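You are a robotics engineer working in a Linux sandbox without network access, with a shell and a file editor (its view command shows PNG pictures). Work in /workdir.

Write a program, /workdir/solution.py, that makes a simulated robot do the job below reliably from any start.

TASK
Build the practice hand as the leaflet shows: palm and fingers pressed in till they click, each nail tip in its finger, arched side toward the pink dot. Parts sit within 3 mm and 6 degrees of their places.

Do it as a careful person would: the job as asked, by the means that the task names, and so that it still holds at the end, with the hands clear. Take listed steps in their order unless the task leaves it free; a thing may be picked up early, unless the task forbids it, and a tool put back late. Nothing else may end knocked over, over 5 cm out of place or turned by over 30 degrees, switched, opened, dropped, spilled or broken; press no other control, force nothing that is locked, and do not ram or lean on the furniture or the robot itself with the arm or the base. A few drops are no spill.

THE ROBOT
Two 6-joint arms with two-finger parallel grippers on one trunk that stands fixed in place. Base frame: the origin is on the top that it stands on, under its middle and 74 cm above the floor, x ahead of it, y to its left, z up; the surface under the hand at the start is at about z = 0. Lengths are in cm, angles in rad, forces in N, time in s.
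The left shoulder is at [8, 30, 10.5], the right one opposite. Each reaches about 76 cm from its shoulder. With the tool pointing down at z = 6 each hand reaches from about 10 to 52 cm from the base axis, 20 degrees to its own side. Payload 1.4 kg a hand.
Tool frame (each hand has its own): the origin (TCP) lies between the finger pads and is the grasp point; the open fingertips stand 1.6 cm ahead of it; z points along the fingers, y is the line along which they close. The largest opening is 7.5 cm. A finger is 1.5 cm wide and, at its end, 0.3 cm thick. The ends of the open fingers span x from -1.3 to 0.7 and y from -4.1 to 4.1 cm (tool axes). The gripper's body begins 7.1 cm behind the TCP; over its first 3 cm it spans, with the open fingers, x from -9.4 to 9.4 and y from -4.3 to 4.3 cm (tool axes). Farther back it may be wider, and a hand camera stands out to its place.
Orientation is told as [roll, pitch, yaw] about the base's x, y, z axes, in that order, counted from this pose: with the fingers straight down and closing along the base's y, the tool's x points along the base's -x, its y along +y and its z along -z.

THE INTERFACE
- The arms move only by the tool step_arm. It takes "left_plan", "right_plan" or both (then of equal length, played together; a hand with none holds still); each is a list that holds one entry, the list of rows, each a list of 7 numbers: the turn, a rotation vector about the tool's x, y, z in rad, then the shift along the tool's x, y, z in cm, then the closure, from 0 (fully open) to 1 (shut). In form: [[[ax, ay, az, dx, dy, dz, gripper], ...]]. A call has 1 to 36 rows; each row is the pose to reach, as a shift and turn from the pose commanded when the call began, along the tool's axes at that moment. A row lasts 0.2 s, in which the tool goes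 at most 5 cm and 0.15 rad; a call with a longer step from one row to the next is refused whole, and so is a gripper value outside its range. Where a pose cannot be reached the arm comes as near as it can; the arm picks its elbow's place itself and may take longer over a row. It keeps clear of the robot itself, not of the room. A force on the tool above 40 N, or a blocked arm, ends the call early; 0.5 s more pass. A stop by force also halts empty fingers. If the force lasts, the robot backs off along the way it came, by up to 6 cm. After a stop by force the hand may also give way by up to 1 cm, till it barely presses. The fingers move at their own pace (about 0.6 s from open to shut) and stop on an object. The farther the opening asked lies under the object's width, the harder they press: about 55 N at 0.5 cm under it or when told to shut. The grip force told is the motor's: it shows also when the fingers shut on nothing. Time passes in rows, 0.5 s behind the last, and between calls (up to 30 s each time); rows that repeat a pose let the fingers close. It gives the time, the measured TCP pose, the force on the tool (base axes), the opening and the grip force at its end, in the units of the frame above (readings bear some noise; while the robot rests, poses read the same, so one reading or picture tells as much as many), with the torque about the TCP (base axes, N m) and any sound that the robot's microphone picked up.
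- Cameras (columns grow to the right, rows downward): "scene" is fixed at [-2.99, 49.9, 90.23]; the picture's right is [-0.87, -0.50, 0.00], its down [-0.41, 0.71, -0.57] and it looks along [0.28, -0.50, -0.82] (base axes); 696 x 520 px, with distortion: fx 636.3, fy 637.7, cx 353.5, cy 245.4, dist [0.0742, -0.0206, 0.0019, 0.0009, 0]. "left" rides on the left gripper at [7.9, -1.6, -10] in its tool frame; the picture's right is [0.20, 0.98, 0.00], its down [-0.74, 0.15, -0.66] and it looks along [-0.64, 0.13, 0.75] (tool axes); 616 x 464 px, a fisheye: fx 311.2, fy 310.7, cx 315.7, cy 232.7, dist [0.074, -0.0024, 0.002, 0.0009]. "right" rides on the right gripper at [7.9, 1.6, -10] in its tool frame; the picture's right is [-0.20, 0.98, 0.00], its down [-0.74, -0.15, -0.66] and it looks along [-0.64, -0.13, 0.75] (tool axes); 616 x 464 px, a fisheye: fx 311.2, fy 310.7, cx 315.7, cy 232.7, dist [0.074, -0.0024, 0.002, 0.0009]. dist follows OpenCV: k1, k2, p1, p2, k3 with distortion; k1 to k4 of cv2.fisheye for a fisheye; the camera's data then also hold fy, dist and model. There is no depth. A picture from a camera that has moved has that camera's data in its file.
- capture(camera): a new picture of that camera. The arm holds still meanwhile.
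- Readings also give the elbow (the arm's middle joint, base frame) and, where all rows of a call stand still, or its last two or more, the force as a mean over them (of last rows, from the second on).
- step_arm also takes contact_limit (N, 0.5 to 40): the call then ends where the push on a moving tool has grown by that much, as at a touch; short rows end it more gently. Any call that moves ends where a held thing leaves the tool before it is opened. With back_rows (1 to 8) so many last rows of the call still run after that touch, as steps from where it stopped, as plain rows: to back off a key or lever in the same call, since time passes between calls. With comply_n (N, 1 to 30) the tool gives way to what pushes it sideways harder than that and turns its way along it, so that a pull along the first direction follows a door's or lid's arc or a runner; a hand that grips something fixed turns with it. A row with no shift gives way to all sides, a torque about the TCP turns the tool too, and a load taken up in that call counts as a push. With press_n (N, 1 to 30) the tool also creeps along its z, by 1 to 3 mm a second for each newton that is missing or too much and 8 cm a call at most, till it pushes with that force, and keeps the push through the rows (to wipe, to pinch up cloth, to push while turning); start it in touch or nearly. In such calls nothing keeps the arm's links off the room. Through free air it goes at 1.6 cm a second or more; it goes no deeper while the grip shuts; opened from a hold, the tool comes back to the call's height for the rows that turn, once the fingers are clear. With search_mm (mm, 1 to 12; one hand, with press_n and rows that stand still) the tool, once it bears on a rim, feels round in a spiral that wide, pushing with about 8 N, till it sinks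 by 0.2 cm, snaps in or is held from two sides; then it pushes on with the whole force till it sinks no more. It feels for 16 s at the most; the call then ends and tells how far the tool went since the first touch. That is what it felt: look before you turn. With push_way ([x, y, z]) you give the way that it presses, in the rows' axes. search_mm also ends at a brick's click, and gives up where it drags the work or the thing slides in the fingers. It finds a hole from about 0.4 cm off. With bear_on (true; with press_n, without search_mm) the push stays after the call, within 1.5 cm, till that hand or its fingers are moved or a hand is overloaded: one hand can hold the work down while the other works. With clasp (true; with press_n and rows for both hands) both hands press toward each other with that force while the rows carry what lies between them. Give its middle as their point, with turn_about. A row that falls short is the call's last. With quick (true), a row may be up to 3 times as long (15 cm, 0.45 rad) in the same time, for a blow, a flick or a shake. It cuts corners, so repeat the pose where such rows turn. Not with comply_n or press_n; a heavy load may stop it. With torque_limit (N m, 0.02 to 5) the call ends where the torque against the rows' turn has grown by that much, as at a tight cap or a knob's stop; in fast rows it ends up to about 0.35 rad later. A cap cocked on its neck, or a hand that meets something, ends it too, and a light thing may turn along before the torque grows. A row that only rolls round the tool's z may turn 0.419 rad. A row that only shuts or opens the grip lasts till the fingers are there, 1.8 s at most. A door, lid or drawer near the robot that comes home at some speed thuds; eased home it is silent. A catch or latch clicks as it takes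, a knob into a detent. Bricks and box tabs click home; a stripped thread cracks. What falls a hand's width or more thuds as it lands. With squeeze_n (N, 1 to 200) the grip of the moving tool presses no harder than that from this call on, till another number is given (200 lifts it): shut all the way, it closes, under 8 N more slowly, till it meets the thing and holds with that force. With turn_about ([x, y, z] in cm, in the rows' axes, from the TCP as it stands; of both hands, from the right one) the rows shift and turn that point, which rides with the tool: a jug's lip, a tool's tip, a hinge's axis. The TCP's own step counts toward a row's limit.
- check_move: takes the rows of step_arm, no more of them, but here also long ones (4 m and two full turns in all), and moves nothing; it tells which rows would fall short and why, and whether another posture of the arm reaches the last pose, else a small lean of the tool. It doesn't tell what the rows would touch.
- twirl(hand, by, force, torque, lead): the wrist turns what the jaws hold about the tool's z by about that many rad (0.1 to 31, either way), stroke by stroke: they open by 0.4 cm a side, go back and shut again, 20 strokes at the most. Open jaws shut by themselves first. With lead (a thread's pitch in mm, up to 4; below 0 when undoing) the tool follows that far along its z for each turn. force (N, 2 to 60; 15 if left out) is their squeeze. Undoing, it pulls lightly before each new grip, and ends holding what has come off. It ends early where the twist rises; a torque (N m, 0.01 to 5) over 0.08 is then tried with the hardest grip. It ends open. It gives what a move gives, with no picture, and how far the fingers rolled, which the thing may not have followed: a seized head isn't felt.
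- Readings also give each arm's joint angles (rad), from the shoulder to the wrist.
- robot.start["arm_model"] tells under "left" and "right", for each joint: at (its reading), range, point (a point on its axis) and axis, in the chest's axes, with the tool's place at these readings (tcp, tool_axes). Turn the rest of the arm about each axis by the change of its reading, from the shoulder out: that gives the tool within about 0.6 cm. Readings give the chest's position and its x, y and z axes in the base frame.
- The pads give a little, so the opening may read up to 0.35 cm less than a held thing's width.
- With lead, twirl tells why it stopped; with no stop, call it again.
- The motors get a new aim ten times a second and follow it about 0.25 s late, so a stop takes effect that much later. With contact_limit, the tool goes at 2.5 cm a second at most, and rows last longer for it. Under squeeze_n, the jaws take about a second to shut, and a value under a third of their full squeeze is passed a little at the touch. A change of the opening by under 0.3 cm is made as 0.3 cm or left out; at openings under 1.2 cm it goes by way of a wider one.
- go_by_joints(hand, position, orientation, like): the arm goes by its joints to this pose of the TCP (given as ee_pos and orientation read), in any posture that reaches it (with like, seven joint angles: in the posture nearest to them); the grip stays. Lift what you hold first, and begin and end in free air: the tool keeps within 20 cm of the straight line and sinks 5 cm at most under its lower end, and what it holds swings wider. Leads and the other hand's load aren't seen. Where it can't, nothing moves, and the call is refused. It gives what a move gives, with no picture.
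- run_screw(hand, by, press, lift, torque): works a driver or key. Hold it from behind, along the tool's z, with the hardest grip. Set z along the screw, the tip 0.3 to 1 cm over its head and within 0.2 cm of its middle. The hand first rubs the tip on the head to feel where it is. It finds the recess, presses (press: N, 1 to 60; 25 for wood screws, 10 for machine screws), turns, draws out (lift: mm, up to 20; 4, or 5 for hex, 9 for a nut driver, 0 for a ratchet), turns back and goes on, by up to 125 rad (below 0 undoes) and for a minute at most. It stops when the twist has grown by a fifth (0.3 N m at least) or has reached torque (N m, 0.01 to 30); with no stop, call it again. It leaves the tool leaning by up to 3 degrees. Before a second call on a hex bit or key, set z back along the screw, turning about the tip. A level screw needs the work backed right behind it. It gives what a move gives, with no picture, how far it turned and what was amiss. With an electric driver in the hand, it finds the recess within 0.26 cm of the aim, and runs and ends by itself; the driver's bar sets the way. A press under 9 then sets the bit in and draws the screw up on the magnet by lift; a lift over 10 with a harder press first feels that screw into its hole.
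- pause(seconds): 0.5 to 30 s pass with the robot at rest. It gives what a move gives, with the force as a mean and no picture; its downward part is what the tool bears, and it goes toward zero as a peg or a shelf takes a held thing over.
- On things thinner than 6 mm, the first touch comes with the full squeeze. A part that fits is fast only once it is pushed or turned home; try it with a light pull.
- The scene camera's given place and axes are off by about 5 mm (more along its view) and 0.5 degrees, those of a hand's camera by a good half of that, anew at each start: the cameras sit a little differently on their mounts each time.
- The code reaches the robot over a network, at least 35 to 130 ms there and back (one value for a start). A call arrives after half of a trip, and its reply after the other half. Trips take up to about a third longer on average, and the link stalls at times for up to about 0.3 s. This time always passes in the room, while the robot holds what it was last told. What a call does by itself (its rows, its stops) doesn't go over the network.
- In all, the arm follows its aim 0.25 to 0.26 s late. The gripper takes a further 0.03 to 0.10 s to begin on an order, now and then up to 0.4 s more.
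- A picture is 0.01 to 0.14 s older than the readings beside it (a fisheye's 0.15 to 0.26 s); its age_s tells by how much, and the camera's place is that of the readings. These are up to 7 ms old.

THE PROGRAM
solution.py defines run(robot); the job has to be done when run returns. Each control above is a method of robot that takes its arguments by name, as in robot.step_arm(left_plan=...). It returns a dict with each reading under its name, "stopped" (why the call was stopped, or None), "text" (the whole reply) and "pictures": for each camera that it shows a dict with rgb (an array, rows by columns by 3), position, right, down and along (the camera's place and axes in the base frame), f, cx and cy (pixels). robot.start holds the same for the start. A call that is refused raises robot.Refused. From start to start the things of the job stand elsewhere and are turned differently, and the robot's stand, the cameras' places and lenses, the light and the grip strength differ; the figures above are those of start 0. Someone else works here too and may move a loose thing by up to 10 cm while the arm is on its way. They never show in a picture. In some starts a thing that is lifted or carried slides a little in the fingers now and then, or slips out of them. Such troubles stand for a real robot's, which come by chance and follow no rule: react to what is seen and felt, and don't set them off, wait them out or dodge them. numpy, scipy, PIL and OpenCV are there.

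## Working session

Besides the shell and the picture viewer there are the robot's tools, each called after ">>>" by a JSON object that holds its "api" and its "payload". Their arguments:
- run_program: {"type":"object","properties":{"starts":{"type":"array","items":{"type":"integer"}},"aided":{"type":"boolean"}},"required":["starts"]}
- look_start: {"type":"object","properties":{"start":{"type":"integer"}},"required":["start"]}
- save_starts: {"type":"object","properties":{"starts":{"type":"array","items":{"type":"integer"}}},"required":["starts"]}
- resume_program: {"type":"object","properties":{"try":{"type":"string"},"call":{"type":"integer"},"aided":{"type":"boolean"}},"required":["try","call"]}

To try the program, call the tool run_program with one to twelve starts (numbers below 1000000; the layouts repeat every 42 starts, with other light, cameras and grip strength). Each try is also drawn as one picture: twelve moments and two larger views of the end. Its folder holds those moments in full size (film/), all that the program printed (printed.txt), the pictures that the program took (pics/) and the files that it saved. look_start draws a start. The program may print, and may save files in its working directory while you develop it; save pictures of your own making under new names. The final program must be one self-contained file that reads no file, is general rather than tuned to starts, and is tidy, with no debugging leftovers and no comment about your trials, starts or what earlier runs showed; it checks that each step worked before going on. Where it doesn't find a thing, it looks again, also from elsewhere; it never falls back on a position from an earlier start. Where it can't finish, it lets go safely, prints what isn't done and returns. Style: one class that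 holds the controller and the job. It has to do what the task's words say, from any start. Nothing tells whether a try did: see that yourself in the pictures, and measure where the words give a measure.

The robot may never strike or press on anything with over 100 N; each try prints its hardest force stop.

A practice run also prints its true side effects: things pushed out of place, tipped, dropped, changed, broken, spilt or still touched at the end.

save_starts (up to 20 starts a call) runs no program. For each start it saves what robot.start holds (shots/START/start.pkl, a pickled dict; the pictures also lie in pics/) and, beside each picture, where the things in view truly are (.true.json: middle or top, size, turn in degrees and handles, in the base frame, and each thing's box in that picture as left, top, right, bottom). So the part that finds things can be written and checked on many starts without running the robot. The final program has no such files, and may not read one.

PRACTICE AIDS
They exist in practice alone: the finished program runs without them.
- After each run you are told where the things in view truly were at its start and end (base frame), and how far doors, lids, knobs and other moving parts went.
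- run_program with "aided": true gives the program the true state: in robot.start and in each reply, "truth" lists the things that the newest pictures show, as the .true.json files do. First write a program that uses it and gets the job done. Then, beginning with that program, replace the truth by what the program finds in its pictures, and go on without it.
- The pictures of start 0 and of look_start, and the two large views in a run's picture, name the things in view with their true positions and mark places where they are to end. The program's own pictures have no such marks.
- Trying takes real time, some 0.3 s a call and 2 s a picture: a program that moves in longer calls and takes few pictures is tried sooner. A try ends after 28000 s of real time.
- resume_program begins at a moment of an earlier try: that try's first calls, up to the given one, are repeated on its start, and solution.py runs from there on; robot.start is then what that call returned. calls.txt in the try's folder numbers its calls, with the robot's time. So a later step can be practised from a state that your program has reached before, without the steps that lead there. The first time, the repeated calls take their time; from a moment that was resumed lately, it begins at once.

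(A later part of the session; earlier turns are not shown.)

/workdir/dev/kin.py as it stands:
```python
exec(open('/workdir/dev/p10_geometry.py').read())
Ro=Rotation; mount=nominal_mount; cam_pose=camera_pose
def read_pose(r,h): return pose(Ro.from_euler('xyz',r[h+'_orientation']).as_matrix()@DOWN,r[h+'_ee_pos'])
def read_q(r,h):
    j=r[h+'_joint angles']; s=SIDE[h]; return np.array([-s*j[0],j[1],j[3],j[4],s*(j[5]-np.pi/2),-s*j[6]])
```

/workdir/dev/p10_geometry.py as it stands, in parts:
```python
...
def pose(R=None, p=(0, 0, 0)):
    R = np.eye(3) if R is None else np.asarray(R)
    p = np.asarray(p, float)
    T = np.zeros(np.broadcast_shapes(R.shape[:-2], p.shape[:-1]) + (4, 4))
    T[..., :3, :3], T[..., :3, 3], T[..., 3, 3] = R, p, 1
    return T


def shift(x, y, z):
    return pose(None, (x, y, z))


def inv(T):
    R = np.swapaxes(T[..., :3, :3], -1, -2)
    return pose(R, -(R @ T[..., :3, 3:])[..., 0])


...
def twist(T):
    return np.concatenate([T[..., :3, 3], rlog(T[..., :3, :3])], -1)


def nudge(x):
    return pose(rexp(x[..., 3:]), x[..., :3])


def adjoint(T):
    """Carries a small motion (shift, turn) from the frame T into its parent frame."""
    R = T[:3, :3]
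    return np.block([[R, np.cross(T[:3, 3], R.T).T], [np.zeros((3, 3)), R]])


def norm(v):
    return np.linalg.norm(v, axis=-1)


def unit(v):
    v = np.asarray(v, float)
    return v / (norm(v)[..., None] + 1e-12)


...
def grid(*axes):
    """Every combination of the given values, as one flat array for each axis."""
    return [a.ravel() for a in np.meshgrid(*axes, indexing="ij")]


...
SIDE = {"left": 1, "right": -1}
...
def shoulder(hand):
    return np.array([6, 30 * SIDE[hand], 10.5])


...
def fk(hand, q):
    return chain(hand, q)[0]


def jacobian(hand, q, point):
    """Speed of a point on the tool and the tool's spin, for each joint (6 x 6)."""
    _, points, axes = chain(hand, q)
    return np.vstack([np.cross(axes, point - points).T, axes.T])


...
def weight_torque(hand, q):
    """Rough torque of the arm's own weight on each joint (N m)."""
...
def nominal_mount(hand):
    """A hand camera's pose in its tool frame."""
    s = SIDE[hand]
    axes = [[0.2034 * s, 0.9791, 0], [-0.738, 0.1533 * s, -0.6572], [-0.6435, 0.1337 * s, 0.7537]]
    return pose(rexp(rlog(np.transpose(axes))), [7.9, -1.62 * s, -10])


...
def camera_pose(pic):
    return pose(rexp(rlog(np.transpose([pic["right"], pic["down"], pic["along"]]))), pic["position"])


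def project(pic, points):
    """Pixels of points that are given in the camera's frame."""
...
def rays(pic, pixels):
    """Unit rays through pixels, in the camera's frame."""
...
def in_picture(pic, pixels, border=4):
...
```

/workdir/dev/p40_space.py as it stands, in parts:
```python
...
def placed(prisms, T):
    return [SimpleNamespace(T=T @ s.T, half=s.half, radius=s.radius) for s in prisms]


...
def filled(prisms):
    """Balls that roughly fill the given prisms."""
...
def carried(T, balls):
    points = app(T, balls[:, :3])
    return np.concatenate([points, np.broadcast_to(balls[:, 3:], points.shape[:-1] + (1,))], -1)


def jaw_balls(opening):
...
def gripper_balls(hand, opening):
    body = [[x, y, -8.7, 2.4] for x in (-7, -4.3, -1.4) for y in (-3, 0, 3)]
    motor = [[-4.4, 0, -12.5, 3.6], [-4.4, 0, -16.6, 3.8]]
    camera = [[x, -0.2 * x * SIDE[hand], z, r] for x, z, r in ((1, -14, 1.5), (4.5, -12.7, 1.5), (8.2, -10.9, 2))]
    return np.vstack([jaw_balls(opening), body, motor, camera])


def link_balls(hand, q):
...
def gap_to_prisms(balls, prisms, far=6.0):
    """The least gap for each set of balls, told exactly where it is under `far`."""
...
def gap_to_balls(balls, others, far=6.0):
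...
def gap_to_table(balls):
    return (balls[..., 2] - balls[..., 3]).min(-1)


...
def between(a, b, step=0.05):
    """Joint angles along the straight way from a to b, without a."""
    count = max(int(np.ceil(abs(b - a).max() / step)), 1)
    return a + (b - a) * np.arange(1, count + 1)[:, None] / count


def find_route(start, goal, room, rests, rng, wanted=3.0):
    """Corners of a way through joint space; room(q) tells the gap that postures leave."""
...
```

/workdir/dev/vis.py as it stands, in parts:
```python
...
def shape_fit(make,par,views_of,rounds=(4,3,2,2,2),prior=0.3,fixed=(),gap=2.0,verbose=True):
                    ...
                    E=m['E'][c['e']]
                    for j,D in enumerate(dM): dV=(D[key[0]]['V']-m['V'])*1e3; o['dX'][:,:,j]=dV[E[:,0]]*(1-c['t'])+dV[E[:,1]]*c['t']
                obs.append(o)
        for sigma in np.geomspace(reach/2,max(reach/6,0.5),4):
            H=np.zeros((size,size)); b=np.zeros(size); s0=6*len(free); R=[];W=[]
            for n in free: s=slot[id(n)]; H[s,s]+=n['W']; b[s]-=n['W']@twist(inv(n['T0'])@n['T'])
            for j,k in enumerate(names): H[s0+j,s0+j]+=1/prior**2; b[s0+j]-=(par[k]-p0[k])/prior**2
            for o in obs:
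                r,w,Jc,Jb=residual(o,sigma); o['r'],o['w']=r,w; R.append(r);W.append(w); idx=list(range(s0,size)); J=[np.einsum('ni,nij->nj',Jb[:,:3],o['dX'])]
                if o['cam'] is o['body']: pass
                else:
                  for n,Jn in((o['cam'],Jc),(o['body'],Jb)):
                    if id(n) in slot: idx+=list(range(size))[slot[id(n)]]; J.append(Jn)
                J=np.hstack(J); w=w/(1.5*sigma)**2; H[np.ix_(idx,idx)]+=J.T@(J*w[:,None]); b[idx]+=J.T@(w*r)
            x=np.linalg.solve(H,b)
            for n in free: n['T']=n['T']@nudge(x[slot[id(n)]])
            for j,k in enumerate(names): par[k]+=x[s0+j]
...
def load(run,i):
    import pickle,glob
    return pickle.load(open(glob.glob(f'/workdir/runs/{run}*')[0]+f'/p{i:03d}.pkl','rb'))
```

```bash
cd /workdir/dev; cat > f2.py <<'EOF'
from kin import *
import pickle,itertools
np.set_printoptions(precision=1,suppress=True,linewidth=220)
for run in('010_start4','010_start29'):
  O=pickle.load(open(f'../runs/{run}/out.pkl','rb'))
  for h in SIDE:
    print(run,h)
    D=np.array([twist(inv(fk(h,o['j'][h]))@fk(h,o['q'][h])) for o in O]); print('pose vs joints: mm',D[:,:3].std(0)*10,D[:,:3].mean(0)*10,'mrad',D[:,3:].std(0)*1e3,D[:,3:].mean(0)*1e3)
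    for tag in dict.fromkeys(o['tag'] for o in O):
        X=[(i,o) for i,o in enumerate(O) if o['tag']==tag]
        if tag[0] in 'PO':
            E=np.array([o['j'][h]-o['cmd'][h] for i,o in X])*1e3
            print(' ',tag.ljust(10),'mean',E.mean(0),'sd',E.std(0))
        if tag[0]=='R' and run=='010_start4' and h=='right' and tag=='R 1':
            print(np.array([o['j'][h]-X[0][1]['j'][h] for i,o in X]).T*1e3)
            print(np.array([fk(h,o['q'][h])[:3,3]-fk(h,X[0][1]['q'][h])[:3,3] for i,o in X]).T*10)
EOF
python f2.py
```

```text
010_start4 left
pose vs joints: mm [0.3 0.2 0.2] [-0. -0.  0.] mrad [0.8 1.2 1. ] [0.1 0.1 0. ]
  P 0.05 1   mean [  3.  -11.2 -10.4  14.4   8.1   7.9] sd [ 5.8  4.8 12.1 10.   2.6  3.5]
  P 0.05 3   mean [  3.9 -10.8  -9.1   9.5   9.7   5.8] sd [4.1 3.3 5.9 4.1 2.8 3.9]
  P 0.05 8   mean [  3.9 -14.6  -9.4   9.9  10.5   6.2] sd [2.6 2.2 3.4 2.  2.3 1.3]
  P -0.05 3  mean [-6.4 16.9 12.5 -7.1 -6.8 -8.6] sd [2.2 4.6 4.  2.3 0.8 2.3]
  P 0.03 2   mean [  2.6 -10.8  -5.8   7.6  10.    5.4] sd [2.6 3.4 4.1 1.2 2.7 3.4]
  O 7        mean [1.6 1.4 4.3 3.8 0.1 1.5] sd [1.9 6.  4.3 1.4 0.5 2.8]
  O 14       mean [-0.2  3.5  2.3 -2.   0.8 -2.2] sd [2.3 2.2 3.  2.9 1.3 2.5]
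010_start4 right
pose vs joints: mm [0.3 0.2 0.2] [-0.  0. -0.] mrad [1.1 1.  1.1] [-0.1  0.   0. ]
  P 0.05 1   mean [  4.8  -3.  -17.1  15.   12.4   8.3] sd [4.2 3.5 5.1 4.  2.1 4.8]
  P 0.05 3   mean [  6.   -8.1 -12.3  11.   13.4   9.3] sd [3.2 4.2 6.4 4.6 2.8 1.6]
  P 0.05 8   mean [  5.1 -11.3  -8.7   8.9  13.4   6.3] sd [3.  3.5 3.3 3.1 2.1 3.6]
  P -0.05 3  mean [ -7.5  13.9  14.   -8.4 -14.9  -7.3] sd [2.6 3.9 3.3 1.7 1.9 2.9]
  P 0.03 2   mean [  7.4 -10.8 -10.7  10.5  12.2   8.6] sd [3.3 2.9 4.  4.1 1.8 3.9]
  O 7        mean [-1.1  0.2  2.   4.1 -1.1 -0.1] sd [3.2 5.3 3.6 2.3 1.3 4.4]
  O 14       mean [ 1.2  1.3  3.4 -2.8 -1.2  2. ] sd [2.2 2.7 5.7 2.4 1.1 3.6]
[[ 0.  0.  2.  3.  3.  3.  7.  7.  9. 16. 16. 19. 19. 19. 21. 26. 26. 26. 28. 31. 35. 35. 38. 38. 42.]
 [ 0.  0.  1.  1.  1.  1.  1.  1.  3.  3. 10. 10. 10. 12. 19. 19. 19. 24. 24. 26. 26. 29. 29. 35. 35.]
 [ 0.  0.  0.  2.  3. 10. 10. 10. 10. 10. 10. 14. 17. 21. 26. 26. 26. 26. 37. 38. 40. 47. 47. 47. 49.]
 [ 0.  0.  5.  5.  5.  5.  5.  7. 10. 10. 21. 21. 21. 21. 24. 24. 24. 33. 33. 33. 33. 35. 36. 42. 42.]
 [ 0.  0.  0.  0.  2.  2.  2.  2.  7.  6.  7.  7. 11. 18. 18. 18. 25. 25. 25. 27. 30. 30. 32. 37. 39.]
 [ 0.  0.  0.  0.  0.  5. 12. 12. 12. 23. 21. 23. 26. 26. 26. 28. 31. 30. 31. 35. 38. 42. 44. 44. 45.]]
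[[  0.   -0.1  -1.4  -1.7  -2.2  -3.2  -4.4  -4.9  -6.1  -7.4  -8.9 -10.  -11.  -11.8 -13.  -13.9 -14.5 -16.1 -18.  -19.1 -20.  -21.5 -22.2 -23.8 -24.8]
 [  0.    0.1   0.    0.4   0.6   0.2   1.3   1.2   1.9   3.5   3.2   3.7   3.9   5.    5.1   6.    7.    6.5   6.6   7.4   8.9   8.5   8.9   9.7  10.5]
 [  0.   -0.1  -0.4  -0.5  -1.4  -2.9  -3.   -3.2  -3.3  -4.1  -6.   -7.1  -8.   -8.6 -12.1 -12.2 -12.  -13.7 -15.7 -16.5 -16.8 -19.7 -19.7 -20.8 -21.1]]
010_start29 left
pose vs joints: mm [0.2 0.2 0.2] [-0. -0. -0.] mrad [0.9 1.1 1. ] [ 0.2  0.  -0. ]
  P 0.05 1   mean [  1.  -10.6  -9.1  10.2  10.5   9.6] sd [2.1 1.8 2.2 0.6 1.8 2.4]
  P 0.05 3   mean [  3.8 -13.1  -9.1  10.   10.4  10.8] sd [1.8 2.9 3.1 2.5 2.1 2.7]
  P 0.05 8   mean [  3.9 -12.7 -11.4  10.7  11.2   7.5] sd [1.2 1.9 2.7 2.1 1.8 2.1]
  P -0.05 3  mean [ -4.4  13.8  16.5  -9.2 -10.7 -10.4] sd [1.9 1.3 1.9 1.6 2.7 1. ]
  P 0.03 2   mean [  4.4 -11.8  -9.2  10.8  10.7   8.8] sd [1.1 1.7 2.5 2.9 1.5 1.5]
  O 7        mean [-0.4  2.8  2.9  1.6  1.1 -1.7] sd [1.  1.6 1.8 1.2 0.6 1. ]
  O 14       mean [-0.6  2.5  1.5 -0.2  0.8 -0.6] sd [0.7 1.2 2.6 1.4 1.4 0.5]
010_start29 right
pose vs joints: mm [0.2 0.2 0.2] [-0.1 -0.  -0. ] mrad [1.  0.9 0.9] [-0.1 -0.1 -0. ]
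  P 0.05 1   mean [ 3.  -8.2 -8.9  9.3 11.4 10.7] sd [3.2 3.6 5.7 2.1 1.8 3.8]
  P 0.05 3   mean [  3.9 -11.1  -9.3   8.5  12.7  10.7] sd [2.5 2.3 1.5 1.7 2.7 3.1]
  P 0.05 8   mean [  3.4 -12.3 -11.2  11.2  13.5   7.8] sd [1.4 2.  2.8 1.9 2.5 1.4]
  P -0.05 3  mean [ -3.3  14.1  15.   -8.1 -15.6 -10.8] sd [1.3 2.6 3.  3.  1.7 2.5]
  P 0.03 2   mean [  3.6 -12.6  -9.7  10.5  11.5   8.6] sd [2.  1.8 2.4 2.2 2.7 3.1]
  O 7        mean [ 0.7  1.6  1.8 -0.9 -3.3  3.7] sd [1.4 1.5 2.8 2.1 1.2 2.2]
  O 14       mean [ 0.6  2.7  2.6 -1.4 -3.   3.4] sd [2.  1.7 2.6 1.9 1.6 1.7]
```

```bash
cd /workdir/dev
cat > p20_shapes.py <<'EOF'

# ---------------------------------------------------------------- surfaces
# Tones are log colour ratios (red to green, yellow to blue), with grey at zero.

(GREY, TABLE, SKIN, WOOD, GOLD, PINK, RED, PURPLE, YELLOW, TEAL, BLUE), UNSEEN = range(11), -1
TONES = np.array([[0, 0], [-0.13, 0.01], [0.29, 0.31], [0.22, 0.45], [0.27, 0.85], [0.9, 0.1],
                  [1.1, 0.6], [0.35, -0.45], [0.1, 1.0], [-0.6, -0.3], [-0.3, -0.65]])


def surface(corners, faces, tone, crease=0.7):
    """Triangles with their normals and edges; an edge is sharp where it bends by over `crease`."""
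    corners, faces = np.asarray(corners, float), np.asarray(faces)
    a, b, c = np.moveaxis(corners[faces], 1, 0)
    normals = unit(np.cross(b - a, c - a))
    edges = np.sort(np.stack([faces, np.roll(faces, -1, 1)], -1).reshape(-1, 2), 1)
    keys = edges @ [len(corners), 1]
    first = np.unique(keys, return_index=True)[1]
    last = len(keys) - 1 - np.unique(keys[::-1], return_index=True)[1]
    sharp = (first == last) | ((normals[first // 3] * normals[last // 3]).sum(1) < np.cos(crease))
    return SimpleNamespace(corners=corners, faces=faces, normals=normals, edges=edges[first],
                           sides=np.c_[first, last] // 3, sharp=sharp, tones=np.full(len(first), tone))


def loft(rings, tone, crease=0.7):
    """A closed skin over a row of rings."""
    rings = np.asarray(rings, float)
    m, n = rings.shape[:2]
    k, l = np.arange(n), (np.arange(n) + 1) % n
    i, j = ((np.arange(m - 1)[:, None] * n + x).ravel() for x in (k, l))
    cap, top = np.full(n, m * n), (m - 1) * n
    faces = np.vstack([np.c_[i, j, j + n], np.c_[i, j + n, i + n], np.c_[cap, l, k], np.c_[cap + 1, k + top, l + top]])
    corners = np.vstack([rings.reshape(-1, 3), rings[0].mean(0), rings[-1].mean(0)])
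    return surface(corners, faces if np.linalg.det(corners[faces]).sum() > 0 else faces[:, ::-1], tone, crease)


def patch(ring, tone, up=True):
    """A mark or the mouth of a hole, seen from one side only."""
    k = np.arange(len(ring))
    faces = np.c_[np.full(len(k), len(k)), k, np.roll(k, -1)]
    return surface(np.vstack([ring, np.mean(ring, 0)]), faces if up else faces[:, ::-1], tone)


def oval(a, b, z, x=0.0, y=0.0, count=32, power=2.0):
    t = np.arange(count) * 2 * np.pi / count
    r = (abs(np.cos(t)) ** power + abs(np.sin(t)) ** power) ** (-1 / power)
    return np.c_[x + a * r * np.cos(t), y + b * r * np.sin(t), np.full(count, float(z))]


def rect(a, b, z, x=0.0, y=0.0):
    return np.array([[x + a, y + b, z], [x - a, y + b, z], [x - a, y - b, z], [x + a, y - b, z]], float)


def join(*meshes):
    corners = np.cumsum([0] + [len(m.corners) for m in meshes])
    faces = np.cumsum([0] + [len(m.faces) for m in meshes])
    starts = {"faces": corners, "edges": corners, "sides": faces}
    return SimpleNamespace(**{
        key: np.concatenate([vars(m)[key] + starts[key][k] if key in starts else vars(m)[key]
                             for k, m in enumerate(meshes)]) for key in vars(meshes[0])})


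def moved(mesh, T):
    return SimpleNamespace(**dict(vars(mesh), corners=app(T, mesh.corners), normals=mesh.normals @ T[:3, :3].T))


def jaw_mesh(side):
    levels = ((1.463, -0.586, -0.015, 0.269), (-1.194, -2.93, 0.103, 0.75), (-5.0, -6.284, 0.273, 2.344),
              (-7.0, -8.3, 0.35, 2.8))
    mesh = loft([[[0.69, side * inner, z], [0.69, side * outer, z], [x, side * (inner + 0.3), z], [x, side * inner, z]]
                 for z, x, inner, outer in levels], GREY, np.pi)
    mesh.tones[mesh.corners[mesh.edges, 2].min(1) < -5.01] = UNSEEN
    return mesh


JAWS = {side: jaw_mesh(side) for side in (-1, 1)}
GRIPPER_BODY = loft([rect(5, 5.5, -6.1, -4), rect(5, 5.5, -12, -4)], UNSEEN)


def gripper_mesh(opening):
    return join(*[moved(JAWS[side], shift(0, side * opening / 2, 0)) for side in JAWS], GRIPPER_BODY)
EOF
cat > p30_vision.py <<'EOF'

# ---------------------------------------------------------------- fitting shapes to pictures

OPPONENT = np.array([[0.3, 0.5, 0.2], [1.6, -1.6, 0], [0.5, 0.5, -1.0]], np.float32)


def chroma(rgb):
    r, g, b = np.moveaxis(np.log(np.maximum(rgb, 0) + 4), -1, 0)
    return np.stack([r - g, (r + g) / 2 - b], -1)


def likeness(rgb, tones):
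    """How well colours go with tones, from 0 to 1; lenient, for light and shade."""
    want = TONES[tones]
    return 1 / (1 + (norm(chroma(rgb) - want) / (0.13 + 0.35 * norm(want))) ** 4)


def sample(image, pixels):
    xy = np.asarray(pixels, np.float32)
    return cv2.remap(image, xy[..., 0], xy[..., 1], cv2.INTER_CUBIC, borderMode=cv2.BORDER_REPLICATE)


def subset(points, keep):
    return SimpleNamespace(**{key: value[keep] for key, value in vars(points).items()})


def outline(pic, mesh, T, gap):
    """Points, `gap` pixels apart, on the outline and the creases of a mesh at T in the camera's frame."""
    corners = app(T, mesh.corners)
    front = (((mesh.normals @ T[:3, :3].T) * corners[mesh.faces[:, 0]]).sum(1) < 0)[mesh.sides]
    rim = front[:, 0] != front[:, 1]
    edge = np.flatnonzero((rim | (mesh.sharp & front[:, 0])) & (mesh.tones != UNSEEN))
    ends = corners[mesh.edges[edge]]
    lengths = norm(np.diff(project(pic, ends), axis=1))[:, 0] * (ends[..., 2].min(1) > 1)
    marks = np.r_[0, np.cumsum(lengths)]
    gap = max(gap, marks[-1] / 450)
    at = np.arange(gap / 2, marks[-1], gap)
    k = np.searchsorted(marks, at) - 1
    share, edge, a, b = ((at - marks[k]) / lengths[k])[:, None], edge[k], ends[k, 0], ends[k, 1]
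    point = a + (b - a) * share
    pixel = project(pic, point)
    normal = unit(project(pic, point + 0.01 * unit(b - a)) - pixel)[:, ::-1] * [1, -1]
    face = corners[mesh.faces[np.where(front[edge, 0], *mesh.sides[edge].T)]].mean(1)
    normal *= -np.sign(((project(pic, point + 0.01 * unit(face - point)) - pixel) * normal).sum(1))[:, None]
    points = SimpleNamespace(point=point, local=app(inv(T), point), pixel=pixel, normal=normal, edge=edge,
                             share=share, tone=mesh.tones[edge], rim=rim[edge])
    return subset(points, in_picture(pic, pixel))


def depth(directions, mesh, T):
    """The distance along unit rays to a mesh; infinite where they miss it."""
    corners, result = app(T, mesh.corners), np.full(len(directions), np.inf)
    middle = (corners.max(0) + corners.min(0)) / 2
    beyond = middle @ middle - norm(corners - middle).max() ** 2
    near = np.flatnonzero(directions @ middle > np.sqrt(beyond)) if beyond > 0 else np.arange(len(directions))
    if len(near):
        normals, faces = mesh.normals @ T[:3, :3].T, corners[mesh.faces]
        offsets = (normals * faces[:, 0]).sum(1)
        normals, faces, offsets = normals[offsets < 0], faces[offsets < 0], offsets[offsets < 0]
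        walls, d = np.cross(faces, np.roll(faces, -1, 1)).astype(np.float32), directions[near].astype(np.float32)
        i, j = np.nonzero((d @ walls[:, 0].T <= 0) & (d @ walls[:, 1].T <= 0) & (d @ walls[:, 2].T <= 0))
        np.minimum.at(result, near[i], offsets[j] / np.minimum((d[i] * normals[j]).sum(1), -1e-9))
    return result


def behind_balls(points, balls):
    reach, directions = norm(points), unit(points)
    along = directions @ balls[:, :3].T
    return ((along > 0) & (along < reach[:, None]) & (norm(balls[:, :3]) ** 2 - along ** 2 < balls[:, 3] ** 2)).any(1)


def seen_outline(item, gap=3.0):
    """The outline of an item, without what other things hide or nearly hide."""
    pic = item.pic
    points = outline(pic, item.mesh, item.T, gap)
    if len(points.point):
        points = subset(points, depth(unit(points.point), item.mesh, item.T) > norm(points.point) - 0.1)
        points = subset(points, ~behind_balls(points.point, pic["balls"]))
    beside = rays(pic, np.vstack([points.pixel + side * points.normal for side in (-2.5, 2.5)]))
    nearest = np.full(len(beside), np.inf)
    for other in pic["items"]:
        if other is not item:
            nearest = np.minimum(nearest, depth(beside, other.mesh, other.T))
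    return subset(points, nearest.reshape(2, -1).min(0) > norm(points.point) - 0.3)


def edge_worth(points, inner, outer, contrast, plain):
    """How much steps of colour look like the edges that are expected at these points."""
    tone, rim = points.tone[:, None], points.rim[:, None]
    inside, outside = likeness(inner, tone), likeness(outer, tone)
    fits = np.where(rim, inside * (1 - 0.6 * outside * (tone != GREY)), np.maximum(inside, outside))
    return contrast ** 2 / (contrast ** 2 + plain ** 2) * (0.1 + 0.9 * fits)


def find_edges(pic, points, reach):
    """Adds to each point the four best steps of colour across its line: offsets in pixels, and worth."""
    steps = np.arange(-reach - 2, reach + 2.01, 0.5)
    line = points.pixel[:, None] + steps[:, None] * points.normal[:, None]
    along = (points.normal[:, ::-1] * [-1, 1])[:, None]
    profile = sum(sample(pic["soft"], line + k * along) for k in (-1, 0, 1)) / 3
    colours, at = profile @ OPPONENT.T, (steps[3:] + steps[:-3])[1:-1] / 2
    rise = norm(colours[:, 3:] - colours[:, :-3])
    contrast = (rise / ((colours[:, 3:, 0] + colours[:, :-3, 0]) / 2 + 25))[:, 1:-1]
    contrast *= (rise[:, 1:-1] > rise[:, :-2]) & (rise[:, 1:-1] >= rise[:, 2:])
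    i, k = np.arange(len(rise))[:, None], np.argsort(-contrast * np.exp(-0.5 * (at / reach) ** 2), axis=1)[:, :4]
    a, b, c = rise[i, k], rise[i, k + 1], rise[i, k + 2]
    points.offsets = at[k] + 0.25 * np.clip((a - c) / np.minimum(a - 2 * b + c, -1e-6), -2, 2)
    worth = edge_worth(points, profile[i, np.maximum(k - 2, 0)], profile[i, np.minimum(k + 7, len(steps) - 1)],
                       contrast[i, k], 0.05)
    points.worth = worth * np.sqrt(contrast[i, k] / (contrast[i, k].max(1, keepdims=True) + 1e-6))


def pixel_rates(pic, T, local):
    """Where points of a body appear, and how fast they move there with a small motion of the body."""
    point = app(T, local)
    pixel = project(pic, point)
    rates = np.stack([project(pic, point + 1e-3 * axis) - pixel for axis in T[:3, :3].T], -1) * 1e3
    return pixel, np.concatenate([rates, np.cross(local[:, None], rates)], -1)


def misfit(item, sigma):
    """For each point: how far off its edge lies, how sure that is, and the rates for the item's motion."""
    points = item.points
    pixel, rates = pixel_rates(item.pic, item.T, points.local)
    offsets = points.offsets - ((pixel - points.pixel) * points.normal).sum(1)[:, None]
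    odds = points.worth * np.exp(-0.5 * (offsets / sigma) ** 2)
    total = odds.sum(1)
    return ((odds ** 2 * offsets).sum(1) / ((odds ** 2).sum(1) + 1e-12), total / (total + 0.15),
            np.einsum("ni,nij->nj", points.normal, rates))


def best_shift(item, points, spread):
    """The shift in the picture, within a 2 x 2 covariance, that lays an outline best on edges."""
    reach = min(3 * np.sqrt(np.linalg.eigvalsh(spread)[1]), 60)
    step = max(1.5, reach / 16)
    shifts = np.stack(grid(*[np.arange(-(reach // step), reach // step + 1) * step] * 2), -1)
    far = ((shifts @ np.linalg.inv(spread)) * shifts).sum(1)
    shifts, far = shifts[far < 10], far[far < 10]
    points = subset(points, slice(None, None, 1 + len(points.point) // 100))
    inner, outer = (sample(item.pic["soft"], (points.pixel + side * points.normal)[:, None] + shifts)
                    for side in (-0.5 - step, 0.5 + step))
    contrast = norm((inner - outer) @ OPPONENT.T) / ((inner + outer) @ OPPONENT[0] / 2 + 25)
    return shifts[np.argmax(edge_worth(points, inner, outer, contrast, 0.12).mean(0) - 0.008 * far)]


def fit_items(items, expected, spread):
    """Moves items onto the edges in their pictures.

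    Their motions (six numbers each) are known beforehand as a mean and a covariance. Gives the
    fitted motions and the weight that the pictures lend them; each item gets a score from 0 to 1.
    """
    starts, motions, size = [item.T for item in items], np.zeros(len(expected)), len(expected)
    slots = [slice(k, k + 6) for k in range(0, size, 6)]

    def carry():
        for item, start, slot in zip(items, starts, slots):
            item.T = start @ nudge(motions[slot])

    unsure, reach = spread.copy(), 2.0
    for item, slot in zip(items, slots):
        points = seen_outline(item, 4.0)
        if len(points.point) < 12:
            continue
        rates = pixel_rates(item.pic, item.T, points.local)[1]
        mean = rates.mean(0)
        blur = mean @ unsure[slot, slot] @ mean.T + 0.5 * np.eye(2)
        if np.trace(blur) > 2.5 ** 2:
            gain = unsure[:, slot] @ mean.T @ np.linalg.inv(blur + np.eye(2))
            motions += gain @ best_shift(item, points, blur)
            unsure -= gain @ mean @ unsure[slot]
            carry()
        reach = max(reach, 2.5 * np.sqrt(np.einsum("nij,jk,nik->", rates, unsure[slot, slot], rates) / len(rates)))
    for reach in [r for r in (12, 6) if r < 1.7 * reach] + [3, 2]:
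        for item in items:
            item.points = seen_outline(item, 4.0 if reach > 2 else 2.5)
            if len(item.points.point):
                find_edges(item.pic, item.points, reach)
        for sigma in np.geomspace(reach / 2, max(reach / 6, 0.6), 4):
            weight, pull = np.zeros((size, size)), np.zeros(size)
            for item, slot in zip(items, slots):
                if len(item.points.point):
                    off, sure, rates = misfit(item, sigma)
                    rates = np.c_[rates, item.points.rim]
                    weighted = rates.T * sure / (1.5 * sigma) ** 2
                    H, b = weighted @ rates, weighted @ off
                    swell = H[:6, 6] / (H[6, 6] + 1 / 0.25 ** 2)
                    weight[slot, slot], pull[slot] = H[:6, :6] - np.outer(swell, H[6, :6]), b[:6] - swell * b[6]
            motions = expected + spread @ np.linalg.solve(np.eye(size) + weight @ spread,
                                                          pull + weight @ (motions - expected))
            carry()
    for item in items:
        item.count = len(item.points.point)
        item.score = misfit(item, 0.8)[1].mean() if item.count else 0.0
    return motions, weight
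EOF
```

```text
(no output)
```

```bash
cd /workdir/dev; cat > p50_control.py <<'EOF'

# ---------------------------------------------------------------- the robot and its job

# What an arm's readings leave out, joint by joint: a fixed offset, give under torque, slack and a
# rest that changes with posture; then the shift and turn of its base. Means and deviations.
ARM_ERROR = np.array([[0] * 6, [1, 1, 0.5, 3, 5, 1], [-2.2, 0, 0, -0.2, 0, -1], [0] * 6, [0] * 6]) / 1000
ARM_DOUBT = np.array([[20, 25, 30, 35, 35, 35], [0.5, 0.5, 0.5, 1.5, 2, 1], [0.8] * 6, [1.5, 1.5, 1.5, 3, 3, 3],
                      [800, 800, 800, 15, 15, 15]]) / 1000
FRICTION_LAG = np.array([5, 13, 12, 9, 11, 9]) / 1000
PICTURE_DOUBT = np.array([0.012] * 3 + [0.002] * 3)


class HandBuilder:
    """Drives both arms, keeps an estimate of where everything is, and builds the practice hand."""

    def __init__(self, robot):
        self.robot, self.rng = robot, np.random.default_rng(0)
        self.spread = np.zeros((0, 0))  # covariance of all that is estimated
        self.arms, self.things, self.cameras = {}, {}, {}
        for hand in SIDE:
            arm = SimpleNamespace(name=hand, error=ARM_ERROR.copy(), slot=self.new_slot(ARM_DOUBT.ravel()),
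                                  q=None, aim=None, closure=0.0, opening=FULL_OPENING, held=None, synced=False,
                                  lag=np.array([-FRICTION_LAG, FRICTION_LAG]), lead=np.zeros(6))
            self.arms[hand] = arm
            self.cameras[hand] = self.new_body(hand, None, arm, nominal_mount(hand), [0.25] * 3 + [0.004] * 3)
        self.cameras["scene"] = self.new_body("scene", None, None, camera_pose(robot.start["pictures"]["scene"]),
                                              [0.5, 0.5, 1.0] + [0.01] * 3)
        self.gains = {name: np.ones(3) for name in self.cameras}
        self.read(robot.start)

    # ------------------------------------------------------------ the estimate

    def new_slot(self, doubt):
        size = len(self.spread)
        self.spread = np.pad(self.spread, (0, len(doubt)))
        self.spread[size:, size:] = np.diag(np.square(doubt))
        return slice(size, size + len(doubt))

    def new_body(self, name, kind, parent=None, T=None, doubt=(0,) * 6):
        """Something with a pose T on its parent (a body, an arm or the table); None while it isn't found."""
        return SimpleNamespace(name=name, kind=kind, parent=parent, T=T, slot=self.new_slot(doubt))

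    def put(self, body, parent, T, doubt):
        """Sets a body anew; its doubt is six deviations or a covariance, in its own frame."""
        body.parent, body.T = parent, T
        self.spread[body.slot] = self.spread[:, body.slot] = 0
        self.loosen(body, doubt)

    def loosen(self, body, doubt):
        self.spread[body.slot, body.slot] += doubt if np.ndim(doubt) == 2 else np.diag(np.square(doubt))

    def is_arm(self, body):
        return any(body is arm for arm in self.arms.values())

    def other(self, arm):
        return self.arms[OTHER[arm.name]]

    @staticmethod
    def error_terms(arm, q, lag):
        ones = np.ones_like(q)
        return np.stack([ones, weight_torque(arm.name, q) - STIFFNESS * lag, ones * np.tanh(lag / 0.004), ones], -2)

    def true_joints(self, arm, q, lag=0.0):
        return q + (self.error_terms(arm, q, lag) * arm.error[:4]).sum(-2)

    @staticmethod
    def base_error(arm):
        base = shift(*shoulder(arm.name))
        return base @ nudge(arm.error[4]) @ inv(base)

    def tool_pose(self, arm, q, lag=0.0):
        return self.base_error(arm) @ fk(arm.name, self.true_joints(arm, q, lag))

    def joints_for(self, arm, T, lag=0.0):
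        """The joint readings at which the tool truly stands at T."""
        q = ik(arm.name, inv(self.base_error(arm)) @ T)
        return q - (self.error_terms(arm, q - arm.error[0], lag) * arm.error[:4]).sum(-2)

    def where(self, body):
        if body is None:
            return np.eye(4)
        if self.is_arm(body):
            return self.tool_pose(body, body.q, body.aim - body.q)
        return self.where(body.parent) @ body.T

    def sway(self, body):
        """How a body moves in the base frame with each estimated number."""
        if body is None:
            return np.zeros((6, len(self.spread)))
        if self.is_arm(body):
            rates, lag = self.sway(None), body.aim - body.q
            joints = jacobian(body.name, self.true_joints(body, body.q, lag), np.zeros(3))
            rates[:, body.slot] = np.hstack([joints * term for term in self.error_terms(body, body.q, lag)]
                                            + [adjoint(shift(*shoulder(body.name)))])
            return rates
        rates = self.sway(body.parent)
        rates[:, body.slot] += adjoint(self.where(body))
        return rates

    def relative_sway(self, body, reference):
        return adjoint(inv(self.where(body))) @ (self.sway(body) - self.sway(reference))

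    def correct(self, change):
        for arm in self.arms.values():
            arm.error = arm.error + change[arm.slot].reshape(5, 6)
        for body in [*self.cameras.values(), *self.things.values()]:
            if body.T is not None:
                body.T = body.T @ nudge(change[body.slot])

    def found(self):
        return [thing for thing in self.things.values() if self.is_found(thing)]

    def is_found(self, body):
        return body is None or self.is_arm(body) or (body.T is not None and self.is_found(body.parent))

    # ------------------------------------------------------------ seeing

    def capture(self, name):
        return self.develop(name, self.robot.capture(camera=name)["pictures"][name])

    def develop(self, name, pic):
        soft = cv2.GaussianBlur(pic["rgb"].astype(np.float32), (0, 0), 0.6)
        return dict(pic, name=name, soft=soft * self.gains[name].astype(np.float32))

    def stage(self, pic):
        """Lists in a picture all that is expected in it, in the camera's frame."""
        into = inv(self.where(self.cameras[pic["name"]]))
        shapes = [(arm, gripper_mesh(arm.opening)) for arm in self.arms.values()]
        shapes += [(thing, thing.kind.mesh) for thing in self.found()]
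        pic["items"] = [SimpleNamespace(body=body, mesh=mesh, T=into @ self.where(body), pic=pic)
                        for body, mesh in shapes]
        balls = [self.arm_balls(arm, arm.q)[len(jaw_balls(0)):] for arm in self.arms.values() if arm.name != pic["name"]]
        pic["balls"] = carried(into, np.vstack(balls + [filled(FIXTURES[:2])]))
        return pic["items"]

    def match(self, pics, bodies, moved_by=None):
        """Fits bodies to pictures that were taken as the robot now stands; the estimate stays as it is."""
        items = [item for pic in pics for item in self.stage(pic) if any(item.body is body for body in bodies)
                 and in_picture(pic, project(pic, app(item.T, item.mesh.corners[::3]))).any()]
        fit = SimpleNamespace(items=items, change=np.zeros(len(self.spread)), gained=0.0, strain=0.0)
        if items:
            A = np.vstack([self.relative_sway(item.body, self.cameras[item.pic["name"]]) for item in items])
            shared = self.spread @ A.T
            spread = A @ shared + np.diag(np.tile(PICTURE_DOUBT ** 2, len(items)))
            expected = np.zeros(len(A)) if moved_by is None else -A @ moved_by
            motions, weight = fit_items(items, expected, spread)
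            pull = np.linalg.solve(spread, motions - expected)
            fit.change, fit.strain = shared @ pull - (0 if moved_by is None else moved_by), pull @ (motions - expected)
            fit.gained = shared @ np.linalg.solve(np.eye(len(A)) + weight @ spread, weight) @ shared.T
        return fit

    def accept(self, fit):
        self.correct(fit.change)
        self.spread = self.spread - fit.gained
        self.spread = (self.spread + self.spread.T) / 2

    # ------------------------------------------------------------ free space

    def arm_balls(self, arm, q, opening=None):
        gripper = gripper_balls(arm.name, arm.opening if opening is None else opening)
        q, base = self.true_joints(arm, q), self.base_error(arm)
        links = link_balls(arm.name, q)
        links[..., :3] = links[..., :3] @ base[:3, :3].T + base[:3, 3]
        return np.concatenate([carried(base @ fk(arm.name, q), gripper), links], -2)

    def rides_on(self, body, carrier):
        return body is carrier or (body is not None and not self.is_arm(body) and self.rides_on(body.parent, carrier))

    def obstacles(self, arm, ignore=()):
        things = [t for t in self.found() if not self.rides_on(t, arm) and not any(t is i for i in ignore)]
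        return FIXTURES + [s for thing in things for s in placed(thing.kind.prisms, self.where(thing))]

    def room(self, arm, q, ignore=(), opening=None, partner=None):
        """The gap that postures leave to the table, the things, the other arm and the arm's own upper part."""
        other, balls = self.other(arm), self.arm_balls(arm, q, opening)
        balls, upper = balls[..., np.r_[:-14, -10:0], :], balls[..., -14:-10, :]
        if arm.held is not None:
            load = carried(self.tool_pose(arm, q) @ arm.held.T, arm.held.kind.balls)
            balls = np.concatenate([load, balls], -2)
        hand = balls[..., :-10:2, None, :]
        own = (norm(hand[..., :3] - upper[..., None, :, :3]) - hand[..., 3] - upper[..., None, :, 3]).min((-1, -2))
        partner = self.arm_balls(other, other.q) if partner is None else partner
        return np.min([gap_to_table(balls), gap_to_prisms(balls, self.obstacles(arm, ignore)),
                       gap_to_balls(balls, partner) - 0.5, own], 0)

    # ------------------------------------------------------------ moving

    def read(self, reply):
        self.reply = reply
        for hand, arm in self.arms.items():
            R = Rotation.from_euler("xyz", reply[hand + "_orientation"]).as_matrix() @ DOWN
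            q, arm.opening = ik(hand, pose(R, reply[hand + "_ee_pos"])), reply[hand + "_grip_width"]
            if arm.q is not None:
                keep, rest = np.exp(-max(norm(q - arm.q) - 0.004, 0) / 0.8), np.arange(18, 24) + arm.slot.start
                arm.error[3] *= keep
                self.spread[rest] *= keep
                self.spread[:, rest] *= keep
                self.spread[rest, rest] += (1 - keep ** 2) * ARM_DOUBT[3] ** 2
            arm.q = q
            if not arm.synced:
                arm.aim, arm.lead = q, np.zeros(6)
        return reply

    def sync(self, arm):
        """Gives the arm its present pose as its aim, so that later rows count from a known pose."""
        T = fk(arm.name, arm.q)
        try:
            reply = self.robot.go_by_joints(hand=arm.name, position=T[:3, 3].tolist(),
                                            orientation=Rotation.from_matrix(T[:3, :3] @ DOWN).as_euler("xyz").tolist())
        except self.robot.Refused:
            return
        arm.aim, arm.synced = arm.q, not reply["stopped"]
        self.read(reply)

    def play(self, aims, **options):
        """Sends rows of joint aims, by hand; tells whether all of them were played."""
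        count = max(len(rows) for rows in aims.values())
        for hand in aims:
            if not self.arms[hand].synced:
                self.sync(self.arms[hand])
        for first in range(0, count, 36):
            plans = {}
            for hand, rows in aims.items():
                arm, rows = self.arms[hand], np.asarray(rows)
                rows = rows[np.minimum(np.arange(first, min(first + 36, count)), len(rows) - 1)]
                steps = twist(inv(fk(hand, arm.aim)) @ fk(hand, rows))
                plans[hand + "_plan"] = [np.c_[steps[:, 3:], steps[:, :3], np.full(len(rows), arm.closure)].tolist()]
                arm.aim = rows[-1]
            reply = self.robot.step_arm(**plans, **options)
            whole = not reply["stopped"] and not any("out of reach" in key for key in reply)
            for hand in aims:
                self.arms[hand].synced &= whole
            self.read(reply)
            if not whole:
                return False
        return True

    @staticmethod
    def paced(arm, way, pace):
        """Rows along a way through joint space, easing in and out; at pace 1 they are nearly the longest allowed."""
        way = np.vstack([way[:1]] + [between(a, b, 0.02) for a, b in zip(way, way[1:])])
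        T = fk(arm.name, way)
        steps = twist(inv(T[:-1]) @ T[1:])
        costs = np.max([norm(steps[:, :3]) / 4.2, norm(steps[:, 3:]) / 0.125, abs(np.diff(way, axis=0)).max(1) / 0.16], 0)
        marks = np.r_[0, np.cumsum(costs + 1e-9)]
        count = int(np.ceil(marks[-1] / pace)) + 2
        speeds = np.minimum(np.minimum(np.arange(1, count + 1), np.arange(count, 0, -1)) * 0.5, 1)
        speeds[[0, -1]] = 0.35
        at = np.cumsum(speeds) / speeds.sum() * marks[-1]
        return np.stack([np.interp(at, marks, joint) for joint in way.T], -1)

    @staticmethod
    def led(arm, rows):
        """Aims that run ahead of the wanted joint angles by what friction holds each joint back."""
        aims, last = [], arm.q
        for q in rows:
            arm.lead = np.clip(arm.lead + 6 * (q - last), *arm.lag)
            aims.append(q + arm.lead)
            last = q
        return aims

    def follow(self, ways, pace=1.0, hold=2, learn=True):
        """Takes arms from where they are along ways through joint space."""
        aims, moving = {}, {}
        for hand, way in ways.items():
            arm = self.arms[hand]
            if not arm.synced:
                self.sync(arm)
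            way = np.vstack([arm.q, way])
            arm.lead, moving[hand] = np.clip(arm.aim - arm.q, *arm.lag), way[-1] - way[-2]
            rows = self.led(arm, self.paced(arm, way, pace))
            if abs(rows[0] - arm.aim).max() > 0.02:
                rows = list(self.paced(arm, np.array([arm.aim, rows[0]]), 1.0)) + rows[1:]
            aims[hand] = rows + rows[-1:] * hold
        whole = self.play(aims)
        for hand in ways if whole and learn else ():
            arm = self.arms[hand]
            for lag, sign in zip(arm.lag, (-1, 1)):
                seen = sign * np.clip(sign * (arm.aim - arm.q), 0.3 * FRICTION_LAG, 2 * FRICTION_LAG)
                lag += 0.25 * (seen - lag) * (sign * moving[hand] > 0.03)
        return whole

    def rest_postures(self, arm):
        s = SIDE[arm.name]
        return np.array([[yaw * s, q2, q3, q4, 0, 0] for yaw in (0.5, 0, -0.5)
                         for q2, q3, q4 in ((-0.5, 1.6, 1.0), (0.0, 1.1, 1.2))])

    def route(self, arm, goal):
        return find_route(arm.q, goal, lambda q: self.room(arm, q), self.rest_postures(arm), self.rng)

    def travel(self, arm, goal, hold=3):
        way = self.route(arm, goal)
        return way is not None and self.follow({arm.name: way}, hold=hold)
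EOF
cat > build.py <<'EOF'
import glob,os
def source(): return ''.join(open(f).read() for f in sorted(glob.glob('/workdir/dev/p[0-9][0-9]_*.py')))
if __name__=='__main__':
    open('/workdir/solution.py','w').write(source())
EOF
cat > lib.py <<'EOF'
# dev: everything of the final program plus helpers
import glob,pickle,time,sys,os
for _f in sorted(glob.glob('/workdir/dev/p[0-9][0-9]_*.py')): exec(compile(open(_f).read(),_f,'exec'))
np.set_printoptions(precision=3,suppress=True,linewidth=200)
NS=SimpleNamespace; d2r=np.pi/180
def rundir(run): return sorted(glob.glob(f'/workdir/runs/{run}*'))[0]
def load(run,i): return pickle.load(open(rundir(run)+f'/p{i:03d}.pkl','rb'))
def sheet(ims,cols):
    h=max(i.shape[0] for i in ims); w=max(i.shape[1] for i in ims); rows=-(-len(ims)//cols); S=np.zeros((rows*h,cols*w,3),np.uint8)
    for k,i in enumerate(ims): S[k//cols*h:k//cols*h+i.shape[0],k%cols*w:k%cols*w+i.shape[1]]=i
    return S
def show(ims,cols,name='a'): cv2.imwrite(f'/workdir/out/{name}.png',sheet(ims,cols))
def draw(pic,items=(),size=400,box=None,text='',pad=12,dots=True,rad=12):
    im=(255*(pic['rgb'][:,:,::-1]/255.)**0.75).astype(np.uint8); P=[]
    for it in items:
        if it.pic is not pic and it.pic['rgb'] is not pic['rgb']: continue
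        if hasattr(it,'points') and len(it.points.point): P.append((project(pic,app(it.T,it.points.local)),misfit(it,0.8)[1]))
        elif not hasattr(it,'points'):
            p=seen_outline(it,2.5); P.append((p.pixel,np.full(len(p.pixel),-1)))
    if box is None:
        uv=np.vstack([p for p,_ in P]) if P and sum(len(p) for p,_ in P) else np.array([[0,0],[im.shape[1],im.shape[0]]]); box=np.r_[uv.min(0)-pad,uv.max(0)+pad]
    box=np.clip(np.array(box).astype(int),0,[im.shape[1],im.shape[0]]*2); sc=size/max(box[2]-box[0],box[3]-box[1],1)
    im=cv2.resize(im[box[1]:box[3],box[0]:box[2]],None,fx=sc,fy=sc,interpolation=cv2.INTER_CUBIC)
    for uv,w in P if dots else ():
        for p,a in zip(uv,w): cv2.circle(im,tuple(np.rint(((p-box[:2]+.5)*sc-.5)*16).astype(int)),rad,(0,255,0) if a>0.5 else (0,0,255) if a>=0 else (255,255,0),-1,cv2.LINE_AA,4)
    im=im[::-1,::-1].copy() if pic['model']=='fisheye' else im
    cv2.putText(im,text,(3,14),0,0.45,(0,255,255),1); return im
EOF
python -c "from lib import *"
```

```text
(no output)
```

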